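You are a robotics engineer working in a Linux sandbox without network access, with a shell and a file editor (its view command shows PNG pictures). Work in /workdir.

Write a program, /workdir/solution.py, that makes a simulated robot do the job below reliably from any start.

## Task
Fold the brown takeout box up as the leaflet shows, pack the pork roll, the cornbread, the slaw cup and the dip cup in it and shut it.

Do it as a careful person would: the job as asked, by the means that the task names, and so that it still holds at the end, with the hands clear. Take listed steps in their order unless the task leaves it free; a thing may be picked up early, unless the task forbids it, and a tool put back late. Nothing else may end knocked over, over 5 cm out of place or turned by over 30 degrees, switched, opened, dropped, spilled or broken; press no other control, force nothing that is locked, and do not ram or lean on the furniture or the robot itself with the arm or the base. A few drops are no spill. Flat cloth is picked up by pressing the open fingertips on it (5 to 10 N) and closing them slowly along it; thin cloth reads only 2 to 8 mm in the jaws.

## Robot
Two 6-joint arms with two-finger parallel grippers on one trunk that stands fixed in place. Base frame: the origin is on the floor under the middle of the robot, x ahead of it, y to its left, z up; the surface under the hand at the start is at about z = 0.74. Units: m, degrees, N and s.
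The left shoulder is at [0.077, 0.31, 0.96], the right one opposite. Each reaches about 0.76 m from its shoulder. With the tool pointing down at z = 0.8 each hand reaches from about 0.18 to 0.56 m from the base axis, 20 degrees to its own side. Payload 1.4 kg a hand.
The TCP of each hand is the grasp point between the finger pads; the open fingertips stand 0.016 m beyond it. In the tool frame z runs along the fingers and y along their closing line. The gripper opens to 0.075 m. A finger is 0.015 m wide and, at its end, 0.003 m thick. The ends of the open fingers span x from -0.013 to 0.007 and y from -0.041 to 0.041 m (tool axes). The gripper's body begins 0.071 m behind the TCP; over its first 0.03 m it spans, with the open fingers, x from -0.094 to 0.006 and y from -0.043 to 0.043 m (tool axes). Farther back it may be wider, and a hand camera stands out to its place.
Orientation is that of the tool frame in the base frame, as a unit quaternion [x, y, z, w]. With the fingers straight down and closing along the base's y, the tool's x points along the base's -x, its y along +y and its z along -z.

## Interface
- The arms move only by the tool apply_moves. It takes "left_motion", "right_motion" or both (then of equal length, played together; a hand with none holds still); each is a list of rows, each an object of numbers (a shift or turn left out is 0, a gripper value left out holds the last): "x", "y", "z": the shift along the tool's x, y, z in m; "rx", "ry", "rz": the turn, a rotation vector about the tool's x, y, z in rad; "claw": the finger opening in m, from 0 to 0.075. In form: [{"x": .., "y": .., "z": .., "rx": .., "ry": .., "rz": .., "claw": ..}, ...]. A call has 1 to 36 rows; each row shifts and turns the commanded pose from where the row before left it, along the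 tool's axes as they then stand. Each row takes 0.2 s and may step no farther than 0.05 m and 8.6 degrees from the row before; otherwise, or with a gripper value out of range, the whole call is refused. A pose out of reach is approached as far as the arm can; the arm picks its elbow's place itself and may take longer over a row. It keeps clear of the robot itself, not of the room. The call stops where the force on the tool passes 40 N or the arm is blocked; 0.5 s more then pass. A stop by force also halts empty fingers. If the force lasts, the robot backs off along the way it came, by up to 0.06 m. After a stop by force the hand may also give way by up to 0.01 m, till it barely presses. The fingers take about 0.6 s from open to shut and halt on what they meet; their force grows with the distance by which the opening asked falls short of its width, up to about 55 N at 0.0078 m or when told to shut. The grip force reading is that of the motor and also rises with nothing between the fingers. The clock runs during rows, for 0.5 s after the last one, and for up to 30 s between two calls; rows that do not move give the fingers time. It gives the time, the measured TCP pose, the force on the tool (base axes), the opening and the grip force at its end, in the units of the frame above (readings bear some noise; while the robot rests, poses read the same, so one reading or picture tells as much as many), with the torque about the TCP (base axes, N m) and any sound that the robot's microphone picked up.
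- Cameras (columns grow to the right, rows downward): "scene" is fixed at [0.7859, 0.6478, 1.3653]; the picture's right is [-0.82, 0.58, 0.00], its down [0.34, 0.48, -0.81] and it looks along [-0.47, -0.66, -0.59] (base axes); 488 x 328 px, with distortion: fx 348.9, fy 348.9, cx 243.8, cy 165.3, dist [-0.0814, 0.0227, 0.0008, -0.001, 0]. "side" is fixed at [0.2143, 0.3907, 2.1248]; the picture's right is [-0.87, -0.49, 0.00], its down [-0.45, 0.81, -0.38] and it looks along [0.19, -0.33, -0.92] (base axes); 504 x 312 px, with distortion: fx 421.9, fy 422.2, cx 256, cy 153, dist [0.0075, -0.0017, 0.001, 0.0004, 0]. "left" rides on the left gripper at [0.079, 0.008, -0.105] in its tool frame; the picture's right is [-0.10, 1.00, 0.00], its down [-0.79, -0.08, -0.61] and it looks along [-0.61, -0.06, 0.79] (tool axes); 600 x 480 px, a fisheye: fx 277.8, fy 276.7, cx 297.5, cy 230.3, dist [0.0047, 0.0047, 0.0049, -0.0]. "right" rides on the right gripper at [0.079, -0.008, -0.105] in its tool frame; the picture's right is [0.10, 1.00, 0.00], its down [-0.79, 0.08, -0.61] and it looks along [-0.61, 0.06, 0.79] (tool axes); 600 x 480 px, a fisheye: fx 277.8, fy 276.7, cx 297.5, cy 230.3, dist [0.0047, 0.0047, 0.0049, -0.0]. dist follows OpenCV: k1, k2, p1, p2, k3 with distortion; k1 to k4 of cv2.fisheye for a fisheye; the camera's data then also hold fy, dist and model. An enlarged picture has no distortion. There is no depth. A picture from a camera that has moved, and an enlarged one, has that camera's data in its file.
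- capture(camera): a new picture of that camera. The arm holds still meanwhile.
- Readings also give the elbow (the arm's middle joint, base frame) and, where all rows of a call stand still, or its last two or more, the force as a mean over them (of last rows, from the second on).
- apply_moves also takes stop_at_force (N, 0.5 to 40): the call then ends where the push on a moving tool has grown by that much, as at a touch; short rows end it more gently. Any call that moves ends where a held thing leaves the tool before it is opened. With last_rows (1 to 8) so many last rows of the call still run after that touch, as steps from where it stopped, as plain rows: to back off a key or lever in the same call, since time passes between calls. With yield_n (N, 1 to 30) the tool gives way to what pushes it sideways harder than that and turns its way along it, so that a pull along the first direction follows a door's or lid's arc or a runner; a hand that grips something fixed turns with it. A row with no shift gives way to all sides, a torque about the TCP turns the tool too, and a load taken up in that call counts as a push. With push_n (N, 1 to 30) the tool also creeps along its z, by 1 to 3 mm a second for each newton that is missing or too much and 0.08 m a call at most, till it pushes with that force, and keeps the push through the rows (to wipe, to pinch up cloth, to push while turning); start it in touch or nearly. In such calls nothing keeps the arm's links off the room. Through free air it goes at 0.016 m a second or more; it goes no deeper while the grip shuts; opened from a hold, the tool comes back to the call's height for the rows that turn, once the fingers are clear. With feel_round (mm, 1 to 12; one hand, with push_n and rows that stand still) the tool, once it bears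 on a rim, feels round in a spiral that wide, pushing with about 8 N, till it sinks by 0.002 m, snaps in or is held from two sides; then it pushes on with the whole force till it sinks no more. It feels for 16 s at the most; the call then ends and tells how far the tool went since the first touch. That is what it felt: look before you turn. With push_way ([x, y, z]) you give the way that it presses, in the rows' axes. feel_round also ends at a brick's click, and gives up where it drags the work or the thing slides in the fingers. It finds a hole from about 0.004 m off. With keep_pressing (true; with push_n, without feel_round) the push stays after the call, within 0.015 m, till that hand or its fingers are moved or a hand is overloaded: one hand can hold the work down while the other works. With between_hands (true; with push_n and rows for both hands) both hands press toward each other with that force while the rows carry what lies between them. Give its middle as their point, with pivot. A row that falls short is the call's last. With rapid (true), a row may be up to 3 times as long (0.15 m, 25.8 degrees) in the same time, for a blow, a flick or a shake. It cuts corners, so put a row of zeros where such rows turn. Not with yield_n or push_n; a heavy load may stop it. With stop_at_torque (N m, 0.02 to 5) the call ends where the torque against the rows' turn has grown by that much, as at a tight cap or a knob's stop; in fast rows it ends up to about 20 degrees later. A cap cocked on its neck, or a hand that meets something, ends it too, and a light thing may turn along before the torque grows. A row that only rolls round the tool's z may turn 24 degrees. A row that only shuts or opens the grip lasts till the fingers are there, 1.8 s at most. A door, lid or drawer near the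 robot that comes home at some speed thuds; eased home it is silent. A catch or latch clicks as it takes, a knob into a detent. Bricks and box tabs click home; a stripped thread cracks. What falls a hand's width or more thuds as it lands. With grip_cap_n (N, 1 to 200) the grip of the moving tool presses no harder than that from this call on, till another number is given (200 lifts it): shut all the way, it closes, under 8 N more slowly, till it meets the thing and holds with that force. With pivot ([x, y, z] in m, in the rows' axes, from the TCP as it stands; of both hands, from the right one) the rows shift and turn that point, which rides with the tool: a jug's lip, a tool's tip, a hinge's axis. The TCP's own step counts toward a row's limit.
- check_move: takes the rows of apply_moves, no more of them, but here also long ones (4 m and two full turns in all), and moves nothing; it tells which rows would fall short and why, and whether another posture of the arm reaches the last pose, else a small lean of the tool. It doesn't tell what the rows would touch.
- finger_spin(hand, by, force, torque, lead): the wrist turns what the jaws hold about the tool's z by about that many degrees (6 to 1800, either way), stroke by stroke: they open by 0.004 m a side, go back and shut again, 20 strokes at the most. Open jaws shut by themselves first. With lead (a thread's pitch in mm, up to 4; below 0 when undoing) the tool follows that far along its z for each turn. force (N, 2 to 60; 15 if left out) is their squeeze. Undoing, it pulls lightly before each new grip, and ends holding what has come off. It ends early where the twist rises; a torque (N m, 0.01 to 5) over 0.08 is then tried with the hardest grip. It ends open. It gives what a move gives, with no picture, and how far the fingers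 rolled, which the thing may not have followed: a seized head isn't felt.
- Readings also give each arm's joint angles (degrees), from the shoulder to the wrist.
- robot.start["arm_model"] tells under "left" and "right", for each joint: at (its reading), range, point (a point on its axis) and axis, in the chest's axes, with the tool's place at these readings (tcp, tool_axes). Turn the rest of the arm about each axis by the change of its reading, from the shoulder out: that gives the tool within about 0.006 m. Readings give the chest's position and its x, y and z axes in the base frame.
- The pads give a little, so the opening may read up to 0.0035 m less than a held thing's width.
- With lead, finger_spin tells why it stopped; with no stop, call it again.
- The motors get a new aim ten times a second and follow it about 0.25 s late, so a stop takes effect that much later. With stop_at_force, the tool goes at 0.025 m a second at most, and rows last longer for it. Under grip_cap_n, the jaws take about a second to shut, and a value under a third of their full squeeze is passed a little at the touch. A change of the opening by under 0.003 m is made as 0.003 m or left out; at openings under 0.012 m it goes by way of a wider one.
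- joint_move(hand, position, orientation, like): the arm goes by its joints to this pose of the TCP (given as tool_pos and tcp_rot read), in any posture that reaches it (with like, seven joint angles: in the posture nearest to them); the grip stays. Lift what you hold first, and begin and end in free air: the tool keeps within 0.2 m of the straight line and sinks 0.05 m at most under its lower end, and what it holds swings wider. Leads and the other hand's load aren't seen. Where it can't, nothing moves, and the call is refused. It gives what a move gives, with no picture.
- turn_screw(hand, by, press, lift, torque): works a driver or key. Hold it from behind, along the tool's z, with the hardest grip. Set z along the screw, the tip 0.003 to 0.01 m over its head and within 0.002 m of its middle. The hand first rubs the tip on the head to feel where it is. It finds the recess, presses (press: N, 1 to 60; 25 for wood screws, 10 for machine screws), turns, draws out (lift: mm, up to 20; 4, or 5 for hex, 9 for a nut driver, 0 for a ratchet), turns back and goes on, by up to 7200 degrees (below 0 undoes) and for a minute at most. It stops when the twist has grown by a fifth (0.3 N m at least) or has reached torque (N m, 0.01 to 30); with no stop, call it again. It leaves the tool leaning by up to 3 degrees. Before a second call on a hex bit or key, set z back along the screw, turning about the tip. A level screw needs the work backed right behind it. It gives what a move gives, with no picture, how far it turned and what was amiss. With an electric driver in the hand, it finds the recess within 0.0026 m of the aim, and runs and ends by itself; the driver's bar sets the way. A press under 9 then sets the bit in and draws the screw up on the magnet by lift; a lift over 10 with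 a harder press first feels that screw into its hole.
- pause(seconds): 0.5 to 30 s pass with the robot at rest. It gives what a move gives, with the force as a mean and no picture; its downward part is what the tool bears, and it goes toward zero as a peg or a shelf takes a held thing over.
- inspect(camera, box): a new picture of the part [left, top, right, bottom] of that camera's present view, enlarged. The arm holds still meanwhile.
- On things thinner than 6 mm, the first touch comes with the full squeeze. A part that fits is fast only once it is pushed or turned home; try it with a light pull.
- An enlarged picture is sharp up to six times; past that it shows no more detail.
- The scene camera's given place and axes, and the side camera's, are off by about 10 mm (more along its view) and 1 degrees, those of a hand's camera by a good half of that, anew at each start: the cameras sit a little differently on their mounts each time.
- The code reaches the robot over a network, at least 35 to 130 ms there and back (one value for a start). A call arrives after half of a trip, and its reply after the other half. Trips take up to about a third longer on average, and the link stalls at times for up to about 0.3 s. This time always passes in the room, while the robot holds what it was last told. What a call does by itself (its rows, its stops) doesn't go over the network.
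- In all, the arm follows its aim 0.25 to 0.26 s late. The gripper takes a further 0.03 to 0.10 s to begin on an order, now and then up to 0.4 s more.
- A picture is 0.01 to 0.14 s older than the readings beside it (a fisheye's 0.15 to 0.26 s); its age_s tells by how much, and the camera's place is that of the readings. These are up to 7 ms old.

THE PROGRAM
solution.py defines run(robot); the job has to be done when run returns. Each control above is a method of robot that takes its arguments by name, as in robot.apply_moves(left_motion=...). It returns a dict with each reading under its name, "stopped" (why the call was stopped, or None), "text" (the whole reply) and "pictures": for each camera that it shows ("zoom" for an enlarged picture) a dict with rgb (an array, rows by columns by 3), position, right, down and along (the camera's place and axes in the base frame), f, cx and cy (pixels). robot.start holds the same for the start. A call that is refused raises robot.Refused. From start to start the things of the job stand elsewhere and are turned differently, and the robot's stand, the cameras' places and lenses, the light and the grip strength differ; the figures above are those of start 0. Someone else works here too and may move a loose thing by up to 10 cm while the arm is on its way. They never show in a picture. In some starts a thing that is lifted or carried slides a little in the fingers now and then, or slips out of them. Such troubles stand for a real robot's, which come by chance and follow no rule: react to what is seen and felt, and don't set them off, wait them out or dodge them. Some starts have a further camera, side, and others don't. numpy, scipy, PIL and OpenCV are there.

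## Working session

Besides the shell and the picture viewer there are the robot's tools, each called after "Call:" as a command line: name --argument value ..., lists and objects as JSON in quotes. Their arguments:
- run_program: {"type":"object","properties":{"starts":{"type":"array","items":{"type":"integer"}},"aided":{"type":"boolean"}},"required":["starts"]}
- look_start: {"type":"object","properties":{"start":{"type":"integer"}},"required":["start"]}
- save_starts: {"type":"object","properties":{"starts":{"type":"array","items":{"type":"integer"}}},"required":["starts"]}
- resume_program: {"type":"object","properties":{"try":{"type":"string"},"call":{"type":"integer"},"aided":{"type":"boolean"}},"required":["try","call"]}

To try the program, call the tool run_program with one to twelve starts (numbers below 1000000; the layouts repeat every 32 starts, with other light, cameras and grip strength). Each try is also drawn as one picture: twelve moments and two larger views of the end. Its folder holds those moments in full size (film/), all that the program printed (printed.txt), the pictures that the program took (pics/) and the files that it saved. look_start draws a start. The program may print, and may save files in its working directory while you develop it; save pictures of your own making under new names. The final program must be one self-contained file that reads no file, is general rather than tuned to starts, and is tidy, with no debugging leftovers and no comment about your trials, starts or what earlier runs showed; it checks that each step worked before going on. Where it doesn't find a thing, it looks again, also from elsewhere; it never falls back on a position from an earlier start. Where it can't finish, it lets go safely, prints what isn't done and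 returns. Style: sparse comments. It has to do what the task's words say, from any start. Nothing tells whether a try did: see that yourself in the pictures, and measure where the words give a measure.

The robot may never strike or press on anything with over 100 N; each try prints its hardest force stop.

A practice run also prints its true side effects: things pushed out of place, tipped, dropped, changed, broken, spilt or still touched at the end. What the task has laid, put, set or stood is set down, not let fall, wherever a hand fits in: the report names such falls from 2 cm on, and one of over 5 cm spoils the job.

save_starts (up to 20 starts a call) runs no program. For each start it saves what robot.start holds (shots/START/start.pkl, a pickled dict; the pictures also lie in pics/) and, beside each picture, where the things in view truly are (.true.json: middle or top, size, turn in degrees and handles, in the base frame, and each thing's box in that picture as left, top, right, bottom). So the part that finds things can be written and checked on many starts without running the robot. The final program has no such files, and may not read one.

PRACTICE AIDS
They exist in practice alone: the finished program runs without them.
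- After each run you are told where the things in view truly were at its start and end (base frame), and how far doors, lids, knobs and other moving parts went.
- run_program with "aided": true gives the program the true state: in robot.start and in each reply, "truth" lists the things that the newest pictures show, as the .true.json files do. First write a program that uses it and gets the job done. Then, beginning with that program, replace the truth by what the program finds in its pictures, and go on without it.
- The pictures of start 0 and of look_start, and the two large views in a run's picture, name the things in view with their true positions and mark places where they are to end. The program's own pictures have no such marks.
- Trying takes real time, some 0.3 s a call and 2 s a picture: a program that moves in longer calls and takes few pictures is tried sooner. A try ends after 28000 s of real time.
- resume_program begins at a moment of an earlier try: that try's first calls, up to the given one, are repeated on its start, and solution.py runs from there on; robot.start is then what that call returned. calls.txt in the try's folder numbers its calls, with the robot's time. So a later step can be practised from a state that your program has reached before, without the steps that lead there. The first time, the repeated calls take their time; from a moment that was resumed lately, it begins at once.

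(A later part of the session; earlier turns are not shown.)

View /workdir/m.png

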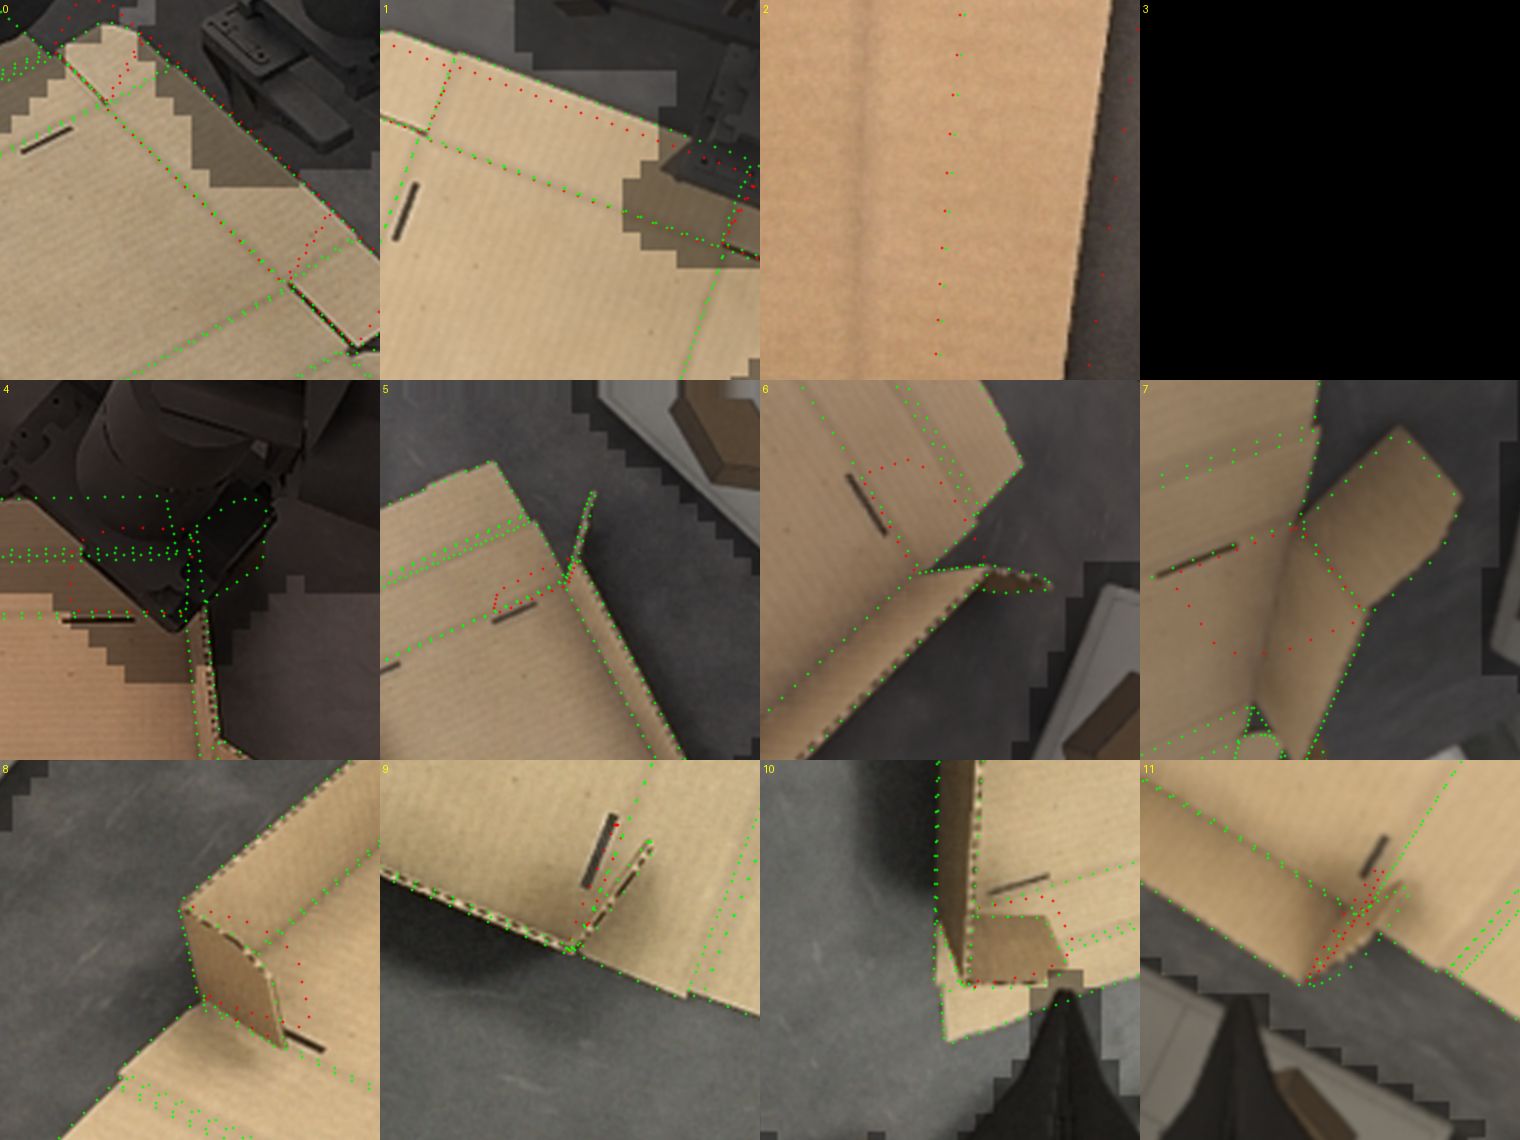

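```bash
cd /workdir && wc -l src/* && cat src/h_job*
```

```text
   163 src/a_core.py
   351 src/b_model.py
   337 src/c_see.py
   218 src/d_arm.py
   703 src/e_plan.py
   199 src/f_cell.py
   397 src/g_hands.py
   198 src/h_job.py
  2566 total


STAGES = ('near', 'far') + FRONT_EARS + BACK_EARS, ('top',), ('pack',), ('far wing', 'near wing', 'flap'), ('back',), ('shut',)
GOOD, TRIES = 0.55, 6


def alike(a, b):
    return (norm(a[..., :2] - b[:2]) < 0.035) & (np.abs(wrap(a[..., 2] - b[2])) < 10)


class Job(Hands):
    def __init__(self, robot):
        super().__init__(robot)
        self.tries, self.shunned = dict.fromkeys(STEPS, 0), {step: [] for step in STEPS}
        self.stage, self.clicks, self.locked = 0, 0, False

    def done(self, step):
        angles = self.box.angles
        if step == 'pack':
            return not self.foods
        if step == 'shut':
            return angles['back'] > 80 and angles['back'] + angles['lid'] > 172
        if step == 'top':
            return self.locked and (self.clicks >= 2 or self.tries[step] >= 3)
        return angles[step] >= STEPS[step].enough - 1.5 * max(0, self.tries[step] - 1)

    def left(self):
        now = [step for stage in STAGES[self.stage:self.stage + 1] for step in stage if not self.done(step)]
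        return now + [step for stage in STAGES[self.stage + 1:] for step in stage]

    def merit(self, step, box, but=()):
        """How well the hands could do the step with the box there."""
        if step == 'pack':
            return 1.5 - site(step, box, box.pose[None], self.leaflet, self.table, [])[0][0]
        if step == 'shut':
            return plan_shut(self.arms, box, self.things(but, box)).merit
        nipping = 1
        if box.angles[step] < STEPS[step].nip:
            nipping, box = plan_bite(self.arms, box, step, self.things(but, box)).merit + 0.15, box.bent({step: STEPS[step].nip + 4})
        return nipping if nipping < 0.3 else min(nipping, max([plan.merit for plan in self.pair_plans(box, step, but)[0]], default=-1))

    def in_the_way(self, slabs, room=ROOMY):
        return [name for name, food in self.foods.items() if slab_gap(*food.balls(), slabs) < room]

    def sweeps_over(self, step, box, goal):
        return claim(step, goal) + [slab for share in (0.2, 0.4, 0.6, 0.8) for slab in between(box, goal, share).shape() if norm(goal.c - box.c) > 0.01]

    def suits(self, step, least):
        """Whether the step can be done with the box where it is."""
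        gap = site(step, self.box, self.box.pose[None], self.leaflet, self.table, [])[1][0]
        shunned = any(alike(self.box.pose, pose) for pose in self.shunned[step])
        return gap > 0 and not shunned and not self.in_the_way(claim(step, self.box), 0.012) and self.merit(step, self.box) > least

    def choose(self, steps):
        """Where the box should stand for the first step, and all the room that it will need till it is packed."""
        step, best = steps[0], (-np.inf, 0)
        poses, boxes, costs = itinerary(steps, self.box, self.leaflet, self.table, list(self.foods.values()))
        cost = costs[0] + 3 * np.any([alike(poses, pose) for pose in self.shunned[step]], 0)
        for _ in range(8):
            k = np.argmin(cost)
            goal = self.box.moved(poses[k])
            best = max(best, (self.merit(step, goal, self.in_the_way(self.sweeps_over(step, self.box, goal))), k))
            log('  try', step, poses[k] * [1000, 1000, 1], 'cost %.2f merit %.2f' % (cost[k], best[0]))  #D
            if best[0] > GOOD + 0.05:
                break
            cost[alike(poses, poses[k])] += 2
        if best[0] < 0.25:
            raise Failed(f'there is no place for the step "{step}"')
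        k, last, claimed = best[1], self.box, []
        for step, box, cost in list(zip(steps, boxes, costs))[:steps.index('pack') + 1 if 'pack' in steps else 0]:
            k = np.argmin(cost) if claimed and cost[k] > cost.min() + MOVE else k
            claimed.append(self.sweeps_over(step, box.moved(last.pose), box.moved(poses[k])))
            last = box.moved(poses[k])
        return self.box.moved(poses[best[1]]), claimed

    def shelve(self, name, claimed):
        """Moves a food to a free place within easy reach: if possible, one that the box won't need later either."""
        for count in range(len(claimed), 0, -1):
            goals = shelves(self.foods[name], self.box.shape() + sum(claimed[:count], []), self.things([name]), self.table)
            if goals and plan_carry(self.arms, self.foods[name], goals, self.box, self.things([name])).arm:
                self.carry(name, goals)
                return
        raise Failed(f'there is no room for the {name}')

    def move_box(self, goal):
        for _ in range(4):
            if norm(goal.c - self.box.c) < 0.012 and abs(wrap(goal.yaw - self.box.yaw)) < 4:
                return
            for share in (1, 0.6, 0.35):
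                stop, things = between(self.box, goal, share), self.things(self.packed)
                merit, arm, how = plan_haul(self.arms, self.box, stop, things) if self.locked else plan_drag(self.arms, self.box, stop, self.table, things, 10)
                if merit > 0.45:
                    break
            log(' move %.2f' % merit, arm and arm.name, share, self.box.pose * [1000, 1000, 1], goal.pose * [1000, 1000, 1])  #D
            if merit < 0.1:
                raise Failed('the hands can\'t move the box')
            if self.locked:
                self.haul(how)
            else:
                self.drag(arm, *how, stop, 10)
            self.look(spread=0.03)

    def arrange(self, step):
        """Clears foods away and moves the box till the step can be done."""
        for least in (GOOD, 0.4, 0.25):
            if self.suits(step, least):
                return
            goal, claimed = self.choose(self.left())
            for name in self.in_the_way(claimed[0]) if claimed else ():
                self.shelve(name, claimed)
            self.move_box(goal)

    def places(self, name):
        """Where the food goes in the box: the pork roll along the back, the rest in a row before it."""
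        taken = {other: x for other, (x, *_) in self.packed.items()}
        if name == 'pork roll':
            spots = [(0, 0.053)]
        elif name == 'dip cup':
            spots = [((taken['cornbread'] + taken['slaw cup']) / 2, -0.034)]
        else:
            spots = [(x, -0.034) for x in (-0.057, 0.057) if x * taken.get('cornbread', 0) <= 0]
        return [Food(name, *self.box.w(x, y, 0)[:2], self.box.yaw, TABLE + CARD) for x, y in spots]

    def pack(self):
        for name in [name for name in Food.KINDS if name in self.foods]:
            if plan_carry(self.arms, self.foods[name], self.places(name), self.box, self.things([name])).merit < 0.3:
                self.shelve(name, [[]])
            arm = self.carry(name, self.places(name))
            self.find_packed(name, [arm])

    def find_packed(self, name, hands=None):
        """Looks for the food in the box; tells whether it is there."""
        found = self.spot(name, self.shots(self.box.w(PANELS['base'][3]) * 1, hands), self.box.c, 0.1, TABLE + CARD)
        if found and (np.abs(self.box.b(found.c)[:2]) < 0.075).all():
            self.packed[name] = *self.box.b(found.c)[:2], found.yaw - self.box.yaw
            del self.foods[name]
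            log('   packed', name, vec(*self.packed[name]) * [1000, 1000, 1])  #D
        elif hands:
            raise Failed(f'the {name} is not to be seen in the box')
        return name in self.packed

    def do(self, step):
        self.focus = vec(0, 0.2 if self.stage in (3, 4) else 0, 0.02)
        self.arrange(step)
        if step in PANELS:
            self.lift(step)
        if step == 'top':
            self.clicks += self.lock_front()
            self.locked = self.box.angles['front'] > 80
        else:
            {'pack': self.pack, 'back': self.lift_lid, 'shut': self.shut}.get(step, lambda: self.fold(step))()

    def free_hands(self):
        """Takes the load off both hands and draws them back from whatever they touch."""
        for arm in self.arms:
            arm.bias, arm.burden = np.zeros(6), ZERO
            arm.take_stock()
        for arm in sorted(self.arms, key=lambda a: -a.pos[2]):
            if arm.pos[2] < TABLE + 0.06 or room(arm, arm.q, self.box, self.things(), (), arm.width) < 0.025:
                try:
                    withdraw(arm, min(WIDE, arm.width + 0.02) if arm.width > 0.0015 else None, 4)
                except Failed:
                    continue

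    def recover(self, step):
        self.free_hands()
        self.look({'top': CHAIN[:2], 'shut': ['back', 'lid'], 'pack': []}.get(step, [step]), 0.04)
        for name, food in list(self.foods.items()):
            if not (self.locked and self.find_packed(name)) and not self.spot(name, self.shots(food.c + hor(vec(0, 120, 240)) * 0.15), food.c, 0.01):
                self.find_foods([name], food.c, 0.16)

    def work(self):
        while self.stage < len(STAGES):
            step = next((step for step in STAGES[self.stage] if not self.done(step)), None)
            if not step:
                self.stage += 1
                continue
            checkpoint(self, step)  #D
            self.tries[step] += 1
            if self.tries[step] > TRIES:
                raise Failed(f'the step "{step}" does not succeed')
            if self.tries[step] > 2:
                self.shunned[step].append(self.box.pose)
            try:
                self.do(step)
            except Failed as reason:
                print(f'Trouble at the step "{step}": {reason}')
                self.recover(step)


def run(robot):
    job = Job(robot)
    try:
        job.survey()
        job.work()
    except (Failed, robot.Refused) as reason:
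        print(f'Stopped: {reason}. Not done: {", ".join(job.left())}.')
        job.free_hands()
```

```bash
cd /workdir && cat src/g_hands*
```

```text
class Pin:
    """Shut fingers that hold the card down and meet the other hand's push."""

    def __init__(self, arm, tip, R, load):
        arm.path([Point(tip - UP * 0.002, R, rows=2), Point(tip, R, -UP * 4), Point(tip, R, -UP * load)], step=0.02)
        log('   pin', arm.name, (arm.pos - tip) * 1000)  #D
        arm.check(0.015)
        self.arm, self.load, self.anchor, self.counter = arm, load, arm.pos, ZERO

    @property
    def slid(self):
        return (self.arm.pos - self.anchor) * [1, 1, 0]

    def against(self, way):
        self.counter = capped(self.counter - self.slid * 40, 1.5)
        return [Point(*self.arm.goal, capped(self.counter - point.force * [1, 1, 0], 0.45 * self.load) - UP * self.load) for point in way]

    def lift(self):
        tip, R = self.arm.goal[0] + self.slid, self.arm.goal[1]
        self.arm.path([Point(tip, R, -UP * 3), Point(tip + UP * 0.008, R), Point(tip - R[:, 2] * 0.04, R)], step=0.02)


def braced(arm, pin, way, **options):
    """Moves one hand while the other meets its push; tells how far the held card has slid."""
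    play({arm: way} | ({pin.arm: pin.against(way)} if pin else {}), step=0.02, **options)
    if pin and norm(pin.slid) > 0.025:
        raise Failed('the card has slid away')
    return pin.slid if pin else ZERO


def pose_of(touch, R):
    return touch.tips(touch.turn @ R), touch.turn @ R


def withdraw(arm, claw=None, rows=0):
    tip, R = arm.goal
    arm.path([Point(tip, R, claw=claw, rows=rows)] * bool(rows) + [Point(tip - R[:, 2] * 0.05, R)], grip_cap_n=200)


SQUEEZE = {'pork roll': 4.5, 'cornbread': 4, 'slaw cup': 6, 'dip cup': 6}
WEIGHT = {'pork roll': 2, 'cornbread': 0.6, 'slaw cup': 0.8, 'dip cup': 0.5}


class Hands(Cell):
    """The things that the hands can do."""

    def pair_plans(self, box, name, but=()):
        sweeps, spots, load = pair_job(box, name)
        spots = [spot for spot in spots if self.table.inside(spot) > 0.02]
        arms = self.arms[::-1] if name in ('near', 'top') + FRONT_EARS else self.arms
        return plan_pair(arms, sweeps, spots, load, self.things(but, box)), load

    def enter(self, option, way=None):
        """Brings the hand to just before its first touch."""
        arm, first = option.arm, option.sweep.touches[0]
        tip, R = pose_of(first, option.R)
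        self.travel(arm, option.entry, R, first.width, way)
        self.glance(arm)
        arm.go(tip + first.away * 0.012)
        arm.settle()
        arm.check(0.008)

    def pair(self, name):
        """Holds the card down with one hand and brings the other to the panel."""
        plans, load = self.pair_plans(self.box, name)
        for merit, option, spot, grip in [plan for plan in plans[:6] if plan.merit > 0.15]:
            arm, first = option.arm, option.sweep.touches[0]
            q = arm.other.joints(spot, grip)
            pinning = cloud(arm.other, q, [q, loaded(arm.other.name, q, -UP * load)])
            try:
                self.make_way(arm, pinning)
                ways = self.way_to(arm.other, spot - grip[:, 2] * 0.04, grip), self.way_to(arm, option.entry, first.turn @ option.R, first.width, pinning)
            except Failed:
                log('   no way')  #D
                continue
            log(' pair %.2f' % merit, name, arm.name, 'z', option.R[:, 2] @ self.box.R, 'x', option.R[:, 0] @ self.box.R, 'pin', self.box.b(spot)[:2] * 1000, grip[:, 2] @ self.box.R)  #D
            self.travel(arm.other, None, None, way=ways[0])
            arm.other.go(spot + UP * 0.006)
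            arm.other.settle()
            pin = Pin(arm.other, spot, grip, load)
            self.enter(option, ways[1])
            return arm, pin, option
        raise Failed(f'the hands can\'t get at the {name} panel together')

    def part(self, arm, pin):
        self.watch([arm])
        pin.lift()

    def stroke(self, arm, pin, R, touches):
        """Follows the touches, and pushes harder where the panel lags; tells the poses that it went through."""
        poses, first = [pose_of(touch, R) for touch in touches], touches[0]
        slid = drift = found = ZERO
        if first.thrust:
            tip, axes = poses[0]
            slid = braced(arm, pin, [Point(tip - first.away * 0.004, axes, rows=3), Point(tip, axes, -first.away * first.thrust, rows=3)])
            found = first.away * np.clip((arm.pos - slid - tip) @ first.away, -0.008, 0.008)
            say(arm, first, tip + slid, slid)  #D
        extra = 0.0
        for (tip, axes), touch in zip(poses[1:], touches[1:]):
            for _ in range(4 if touch.thrust > 1 or touch is touches[-1] or touch.name.endswith(('wing', 'flap')) else 1):
                slid = braced(arm, pin, [Point(tip + slid + found + drift, axes, touch.force - touch.away * extra, claw=touch.width, rows=2)], grip_cap_n=30)
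                say(arm, touch, tip + slid + found, slid)  #D
                error = tip + slid + found - arm.pos
                lag = -error @ touch.away
                drift, extra = np.clip(drift + 0.7 * error, -0.025, 0.025), np.clip(extra + 200 * lag, 0, 6)
                if lag > (0.015 if touch.name == 'lid' else 0.03):
                    raise Failed(f'the {touch.name} panel is stuck')
                if lag < 0.0025:
                    break
        return [Point(tip + slid + found, axes) for tip, axes in poses]

    def crease(self, arm, pin, touch, R):
        """Bears on a folded wall till it has sunk far enough to stay upright afterwards."""
        hinge, M = self.box.bent({touch.name: 0}).hinge(touch.name)

        def polar():
            out, along, up = (arm.pos - hinge) @ M
            return 0.044 - np.hypot(out, up), np.degrees(np.arctan2(up, out)), along

        along, sunk, pull, first = polar()[2], 0.0, 0.0, None
        for step in range(11):
            short, _, now = polar()
            pull += 80 * short
            axes = M @ ry(-142 - sunk)
            force = axes[:, 2] * norm(touch.force) * min(1, 0.35 * (step + 1))
            force = force * arm.bearable(arm.pos, R, force) + axes[:, 0] * np.clip(pull + 200 * short, -4, 5)
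            braced(arm, pin, [Point(arm.pos + M[:, 1] * (along - now), R, force, rows=3)])
            if step >= 2:
                first = first or polar()[1]
                sunk = max(0, polar()[1] - first)
            log('   crease short %.1f a %.1f sunk %.1f' % (polar()[0] * 1000, polar()[1], sunk), force @ axes, tstr(touch.name))  #D
            if sunk > 13:
                break

    def fold(self, name):
        arm, pin, option = self.pair(name)
        touches = [touch for touch in option.sweep.touches if norm(touch.force) < 8]
        way = self.stroke(arm, pin, option.R, touches)
        if len(touches) < len(option.sweep.touches):
            self.crease(arm, pin, option.sweep.touches[-1], option.R)
        else:
            self.robot.pause(seconds=2)
        log('   held', tstr())  #D
        rest = STEPS[name].rest
        braced(arm, pin, [point for point, touch in zip(way, touches) if touch.box.angles[name] > rest - 28][::-1])
        self.box.angles[name] = rest
        tip, R = arm.goal
        braced(arm, pin, [Point(tip - R[:, 2] * 0.05, R)])
        self.part(arm, pin)
        self.look([name])

    def lock_front(self):
        """Rolls the inner wall over, squeezes it against the front wall and pushes its tabs into their slots."""
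        arm, pin, option = self.pair('top')
        sweep, R, before = option.sweep, option.R, arm.clicks
        tip = self.stroke(arm, pin, R, sweep.touches)[-1].tip + sweep.clamp.tips(R) - sweep.touches[-1].tips(R)
        for width in (0.027, 0.021, 0.015, 0.009, 0.0):
            braced(arm, pin, [Point(tip, R, -UP * 2, claw=width, rows=3)], grip_cap_n=40)
            log('   clamp', arm.width * 1000, arm.squeeze, (arm.pos - tip) @ self.box.R * 1000, tstr())  #D
        tip = arm.pos
        for force, cap in ((8, 30), (14, 40), (18, 15), (18, 8)) if 0.005 < arm.width < 0.016 else ():
            arm.path([Point(tip, R, -UP * force * arm.bearable(tip, R, -UP * force), claw=0, rows=8)], grip_cap_n=cap)
            log('   push', force, cap, '%.2f' % arm.bearable(tip, R, -UP * force), arm.width * 1000, arm.squeeze, (arm.pos - tip) @ self.box.R * 1000, arm.clicks, tstr())  #D
        self.box.angles.update(LOCKED)
        tip = np.r_[tip[:2], arm.pos[2]]
        arm.path([Point(tip, R, -UP * 2, rows=2), Point(tip, R, claw=0.045, rows=5), Point(tip + UP * 0.07, R)], grip_cap_n=200)
        self.part(arm, pin)
        self.look(['front'])
        return arm.clicks - before

    def land(self, arm, bite, roll, share):
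        high = bite.point(roll, WIDE, 0.02 + bite.length * sind(bite.box.angles[bite.name]))
        self.clear_for(arm, bite.moments())
        self.travel(arm, *high[:2], WIDE)
        self.glance(arm)
        arm.path([bite.point(roll, WIDE, 0.007)])
        arm.settle()
        arm.path([bite.point(roll, WIDE, -0.001, rows=2), bite.point(roll, WIDE, 0, 9, 0, share, rows=2)])
        arm.check(0.012)

    def let_go(self, arm, bite, roll):
        bite.foot = bite.foot + 0.7 * bite.slip(arm, roll)
        way = bite.point(roll, arm.width, 0, 8), bite.point(roll, WIDE, 0, 5, claw=WIDE, rows=3), bite.point(roll * 0.7, WIDE, 0.008), bite.point(0, WIDE, 0.07)
        arm.path(way, grip_cap_n=200)

    def nip(self, arm, bite, level):
        """Takes the panel between its edge and the crease and rolls it up; tells by how much the hand should lean more next time."""
        angle, top = bite.box.angles[bite.name], bite.top
        roll, share = (level, 0.4) if angle < 7 else (min(2, level + angle / 8), 0)
        self.land(arm, bite, roll, share)
        st('press', bite, arm)  #D
        width = bite.length * cosd(angle) + 0.005
        bite.foot = bite.foot + bite.M[:, 0] * (bite.behind - 0.005)
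        arm.path([bite.point(roll, width, 0, 9, 0, share, claw=width, rows=4)], grip_cap_n=200)
        st('close', bite, arm)  #D
        slip = bite.slip(arm, roll)
        if arm.squeeze < 2.5:
            self.let_go(arm, bite, roll)
            return 0.9 if slip @ bite.M[:, 0] > 0.002 else -0.9
        bite.foot = bite.foot + 0.7 * slip
        way = [bite.point(roll, width, 0, 22, 1, share, rows=2), bite.point(roll + 0.5, width, 0, 22, 1, claw=width - 0.0035, rows=2)]
        way += [bite.point(r, width - 0.002, 0, 22 - r / 6, 1 - r / 20, 0, 0.2) for r in np.linspace(4, top, 7)]
        arm.path(way + [way[-1]._replace(rows=2)])
        st('top', bite, arm)  #D
        held = arm.squeeze > 1.5
        self.let_go(arm, bite, top)
        return 0 if held else -0.4

    def lift(self, name):
        """Nips a flat panel till it stands high enough for a finger to get under it."""
        level, arms, goal = -2.0, self.arms, STEPS[name].nip
        for attempt in range(8):
            if sum(self.box.angles[n] for n in (CHAIN[1:] if name == 'top' else [name])) >= goal * min(1, 1.4 - 0.1 * attempt):
                return
            merit, arm, bite = plan_bite(arms, self.box, name, self.things())
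            if merit < 0.15:
                break
            log(' nip %.2f' % merit, name, arm.name, 'level %.1f' % level, 'top', bite.top, bite.stance[:, 2], bite.stance[:, 0])  #D
            level, arms = level + self.nip(arm, bite, level), [arm]
            self.box.angles[name] = max(self.box.angles[name], 10)
            self.look([name], hands=arms)
        raise Failed(f'the {name} panel stays flat')

    def lift_lid(self):
        """Raises the lid by a wing, so that it stays off the table."""
        arm, pin, option = self.pair('back')
        way = [Point(*pose_of(touch, option.R), touch.box.hinge('lid')[1] @ vec(0.5, 0, 1), rows=2) for touch in option.sweep.touches]
        arm.go(way[0].tip)
        arm.grip(0, 8)
        log('   wing', arm.width * 1000, arm.squeeze)  #D
        for point in way[1:]:
            braced(arm, pin, [point])
            say(arm, option.sweep.touches[0], point.tip, pin.slid)  #D
        self.robot.pause(seconds=5)
        log('   held', tstr())  #D
        braced(arm, pin, [Point(*point[:2]) for point in way[-2:1:-1] or way[:1]])
        withdraw(arm, 0.03, 3)
        self.box.angles.update(back=18, lid=1)
        self.part(arm, pin)
        self.look(['back'])

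    def shut(self):
        merit, arm, how = plan_shut(self.arms, self.box, self.things())
        if merit < 0.15:
            raise Failed('the hands can\'t get at the lid together')
        (press, tuck, stop), other = how, arm.other
        log(' shut %.2f' % merit, arm.name, press.R[:, 2] @ self.box.R, (tuck.sweep.touches[0].turn @ tuck.R)[:, 2] @ self.box.R, stop.R[:, 2] @ self.box.R)  #D
        self.make_way(other, press.balls)
        self.enter(press)
        self.stroke(arm, None, press.R, press.sweep.touches)
        self.box.angles.update(back=90, lid=67)
        self.enter(tuck)
        first, caged, *touches = tuck.sweep.touches
        other.go(*pose_of(caged, tuck.R))
        other.settle(1)
        arm.path([Point(arm.pos + first.away * 0.015, press.R), Point(arm.pos + first.away * 0.02 - press.R[:, 2] * 0.03, press.R)])
        log('   caged', tstr())  #D
        self.box.angles.update(back=86, lid=71)
        foot = stop.sweep.touches[0]
        tip = foot.tips(stop.R) - foot.away * 0.001
        self.travel(arm, stop.entry, stop.R)
        for point, times in (tip + foot.away * 0.011 + UP * 0.004, 2), (tip + UP * 0.003, 1):
            arm.go(point)
            arm.settle(times)
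        pin, drift = Pin(arm, tip, stop.R, 8), ZERO
        for touch in touches:
            tip, R = pose_of(touch, tuck.R)
            for _ in range(4):
                slid = braced(other, pin, [Point(tip + drift, R, touch.force, claw=touch.width, rows=2)])
                say(other, touch, tip, slid)  #D
                error = tip - other.pos
                drift = np.clip(drift + 0.7 * error, -0.025, 0.025)
                if error @ touch.inward < 0.002 and abs(error @ touch.away) < 0.003:
                    break
        self.robot.pause(seconds=5)
        other.path([Point(other.pos + UP * z, R, rows=2) for z in (0.004, 0.012, 0.03, 0.06)])
        self.box.angles.update(back=89, lid=92, flap=86)
        self.part(other, pin)
        self.watch()
        self.robot.pause(seconds=8)
        self.look(['back', 'lid'])

    def drag(self, arm, spot, stance, goal, load):
        """Slides the card with the open fingers pressed on it."""
        box = self.box
        ends = [(b.w(spot) + UP * lowest(b.R @ stance), b.R @ stance, -UP * load) for b in (box, between(box, goal, 0.5), goal)]
        tip, R, _ = ends[0]
        self.clear_for(arm, ends)
        self.travel(arm, tip + UP * 0.05, R, WIDE)
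        self.glance(arm)
        arm.go(tip + UP * 0.006)
        arm.settle()
        arm.path([Point(tip - UP * 0.002, R, rows=2), Point(tip, R, -UP * load, rows=2)])
        arm.check(0.015)
        held, extra = (box.b(arm.pos), box.R.T @ arm.pose(arm.q)[1]), ZERO
        for _ in range(5):
            shift, turn = goal.w(spot) - box.w(spot), wrap(goal.yaw - box.yaw)
            log('   left', shift * 1000, '%.1f' % turn, tstr())  #D
            if norm(shift) < 0.005 and abs(turn) < 2:
                break
            force, torque = (unit(shift) * 0.5 * min(1, norm(shift) / 0.01) - UP) * load + extra, UP * np.clip(turn / 20, -0.2, 0.2)
            stops = [between(box, goal, share) for share in np.linspace(0, 1, 2 + int(norm(shift) / 0.03 + abs(turn) / 8))]
            arm.path([Point(b.w(spot) + UP * lowest(R), b.R @ stance, force, torque) for b in stops], step=0.02, turn=5)
            yaw = azimuth((arm.pose(arm.q)[1] @ held[1].T)[:, 0])
            box.set(*(arm.pos - rz(yaw) @ held[0])[:2], yaw)
            extra = np.clip(extra + (goal.w(spot) - box.w(spot)) * 100, -3, 3)
        tip, R = box.w(spot) + UP * lowest(R), box.R @ stance
        arm.path([Point(tip, R, -UP * load, rows=2), Point(tip, R, -UP * 2), Point(tip + UP * 0.01, R), Point(tip + UP * 0.05, R)], step=0.02)

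    def haul(self, option):
        """Pulls the box along by its front wall."""
        arm, touches = option.arm, option.sweep.touches
        self.make_way(arm.other, option.balls)
        self.enter(option)
        arm.go(touches[0].P)
        arm.grip(0, 20)
        log('   wall', arm.width * 1000, arm.squeeze)  #D
        if 0.005 < arm.width < 0.018:
            arm.path([Point(*pose_of(touch, option.R)) for touch in touches[1:]], step=0.02, turn=5)
            arm.settle(3)
            self.box.set(*(touches[-1].box.c + arm.pos - touches[-1].P)[:2], touches[-1].box.yaw)
            log('   left', (arm.pos - touches[-1].P) * 1000, tstr())  #D
        arm.bias, arm.goal = np.zeros(6), (arm.pos, arm.goal[1])
        withdraw(arm, 0.025, 3)

    def hover(self, name, goals):
        """Brings the open hand over the food as its camera shows it; tells how to carry it from there."""
        for _ in range(4):
            food = self.foods[name]
            merit, arm, how = plan_carry(self.arms, food, goals, self.box, self.things([name]))
            if not arm:
                break
            tip, R, goal, turn = how
            log(' carry %.2f' % merit, name, arm.name, tip * 1000, R[:, 2], goal.pose * [1000, 1000, 1], '%.0f' % turn)  #D
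            self.clear_for(arm, [(at.w(tip) + UP * z, at.R @ R, ZERO) for at in stations(food, goal, turn)[::2] for z in (0, HIGH)])
            self.travel(arm, food.w(tip) + UP * 0.065, food.R @ R, food.wide)
            arm.go(food.w(tip) + UP * 0.045)
            arm.settle()
            found = self.spot(name, [self.shot(arm.name)], food.c, 0.03)
            if not found:
                self.find_foods([name], food.c, 0.14)
                continue
            period = food.turns()[1]
            change = 0 if food.round else (found.yaw - food.yaw + period / 2) % period - period / 2
            self.foods[name] = Food(name, *found.c[:2], food.yaw + change)
            log('   seen', (found.c - food.c) * 1000, '%.1f' % change)  #D
            if norm(found.c - food.c) < 0.008 and abs(change) < 8:
                return arm, tip, R, goal, turn - change
        raise Failed(f'the hands can\'t get at the {name}')

    def set_down(self, arm, food, tip, R):
        """Lowers the held food onto that place and leaves it there."""
        end = food.w(tip)
        arm.go(end + UP * 0.006, food.R @ R, step=0.02)
        arm.settle(1)
        arm.go(end - UP * 0.003, step=0.005)
        log('   down', arm.width * 1000, (arm.pos - end) * 1000, fstr(food.name))  #D
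        arm.burden = ZERO
        arm.path([Point(end, food.R @ R, claw=min(food.wide, max(food.loose, arm.width + 0.009)), rows=4)], grip_cap_n=200)
        arm.go(end + UP * HIGH, step=0.02)

    def carry(self, name, goals):
        """Takes the food to one of the goals; tells where it was set down."""
        arm, tip, R, goal, turn = self.hover(name, goals)
        food = self.foods[name]
        stops, goal = stations(food, goal, turn), Food(name, *goal.c[:2], food.yaw + turn, goal.floor)
        way = [Point(at.w(tip) + UP * z, at.R @ R) for at, z in zip(stops, heights(arm, stops, tip, R, self.box, self.things([name])))]
        arm.go(food.w(tip) + UP * 0.03, food.R @ R)
        arm.go(food.w(tip), step=0.015)
        arm.settle(1)
        arm.check(0.008)
        arm.path([Point(*arm.goal, claw=0, rows=4)], grip_cap_n=SQUEEZE[name])
        width, arm.burden = arm.width, UP * WEIGHT[name]
        log('   shut', arm.width * 1000, arm.squeeze, (arm.pos - food.w(tip)) * 1000, fstr(name))  #D
        try:
            for leg in way[:1], way[1:]:
                if not max(0.6 * food.size[1], width - 0.008) < arm.width < food.size[1] + 0.012:
                    raise Failed(f'the {name} is not in the hand')
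                arm.path(leg, slips=0)
                log('   leg', arm.width * 1000, arm.squeeze, (arm.pos - arm.goal[0]) * 1000, fstr(name))  #D
            arm.settle()
            if arm.width < width - 0.008:
                raise Failed(f'the {name} has slipped from the hand')
        except Failed:
            arm.take_stock()
            if arm.width > 0.6 * food.size[1]:
                arm.path(way[np.argmin([apart(arm.goal, point) for point in way])::-1])
                self.set_down(arm, food, tip, R)
            self.foods[name] = stops[np.argmin([apart(arm.goal, point) for point in way])]
            raise
        if goal.floor > TABLE:
            self.glance(arm)
        self.set_down(arm, goal, tip, R)
        self.foods[name] = goal
        return arm
```

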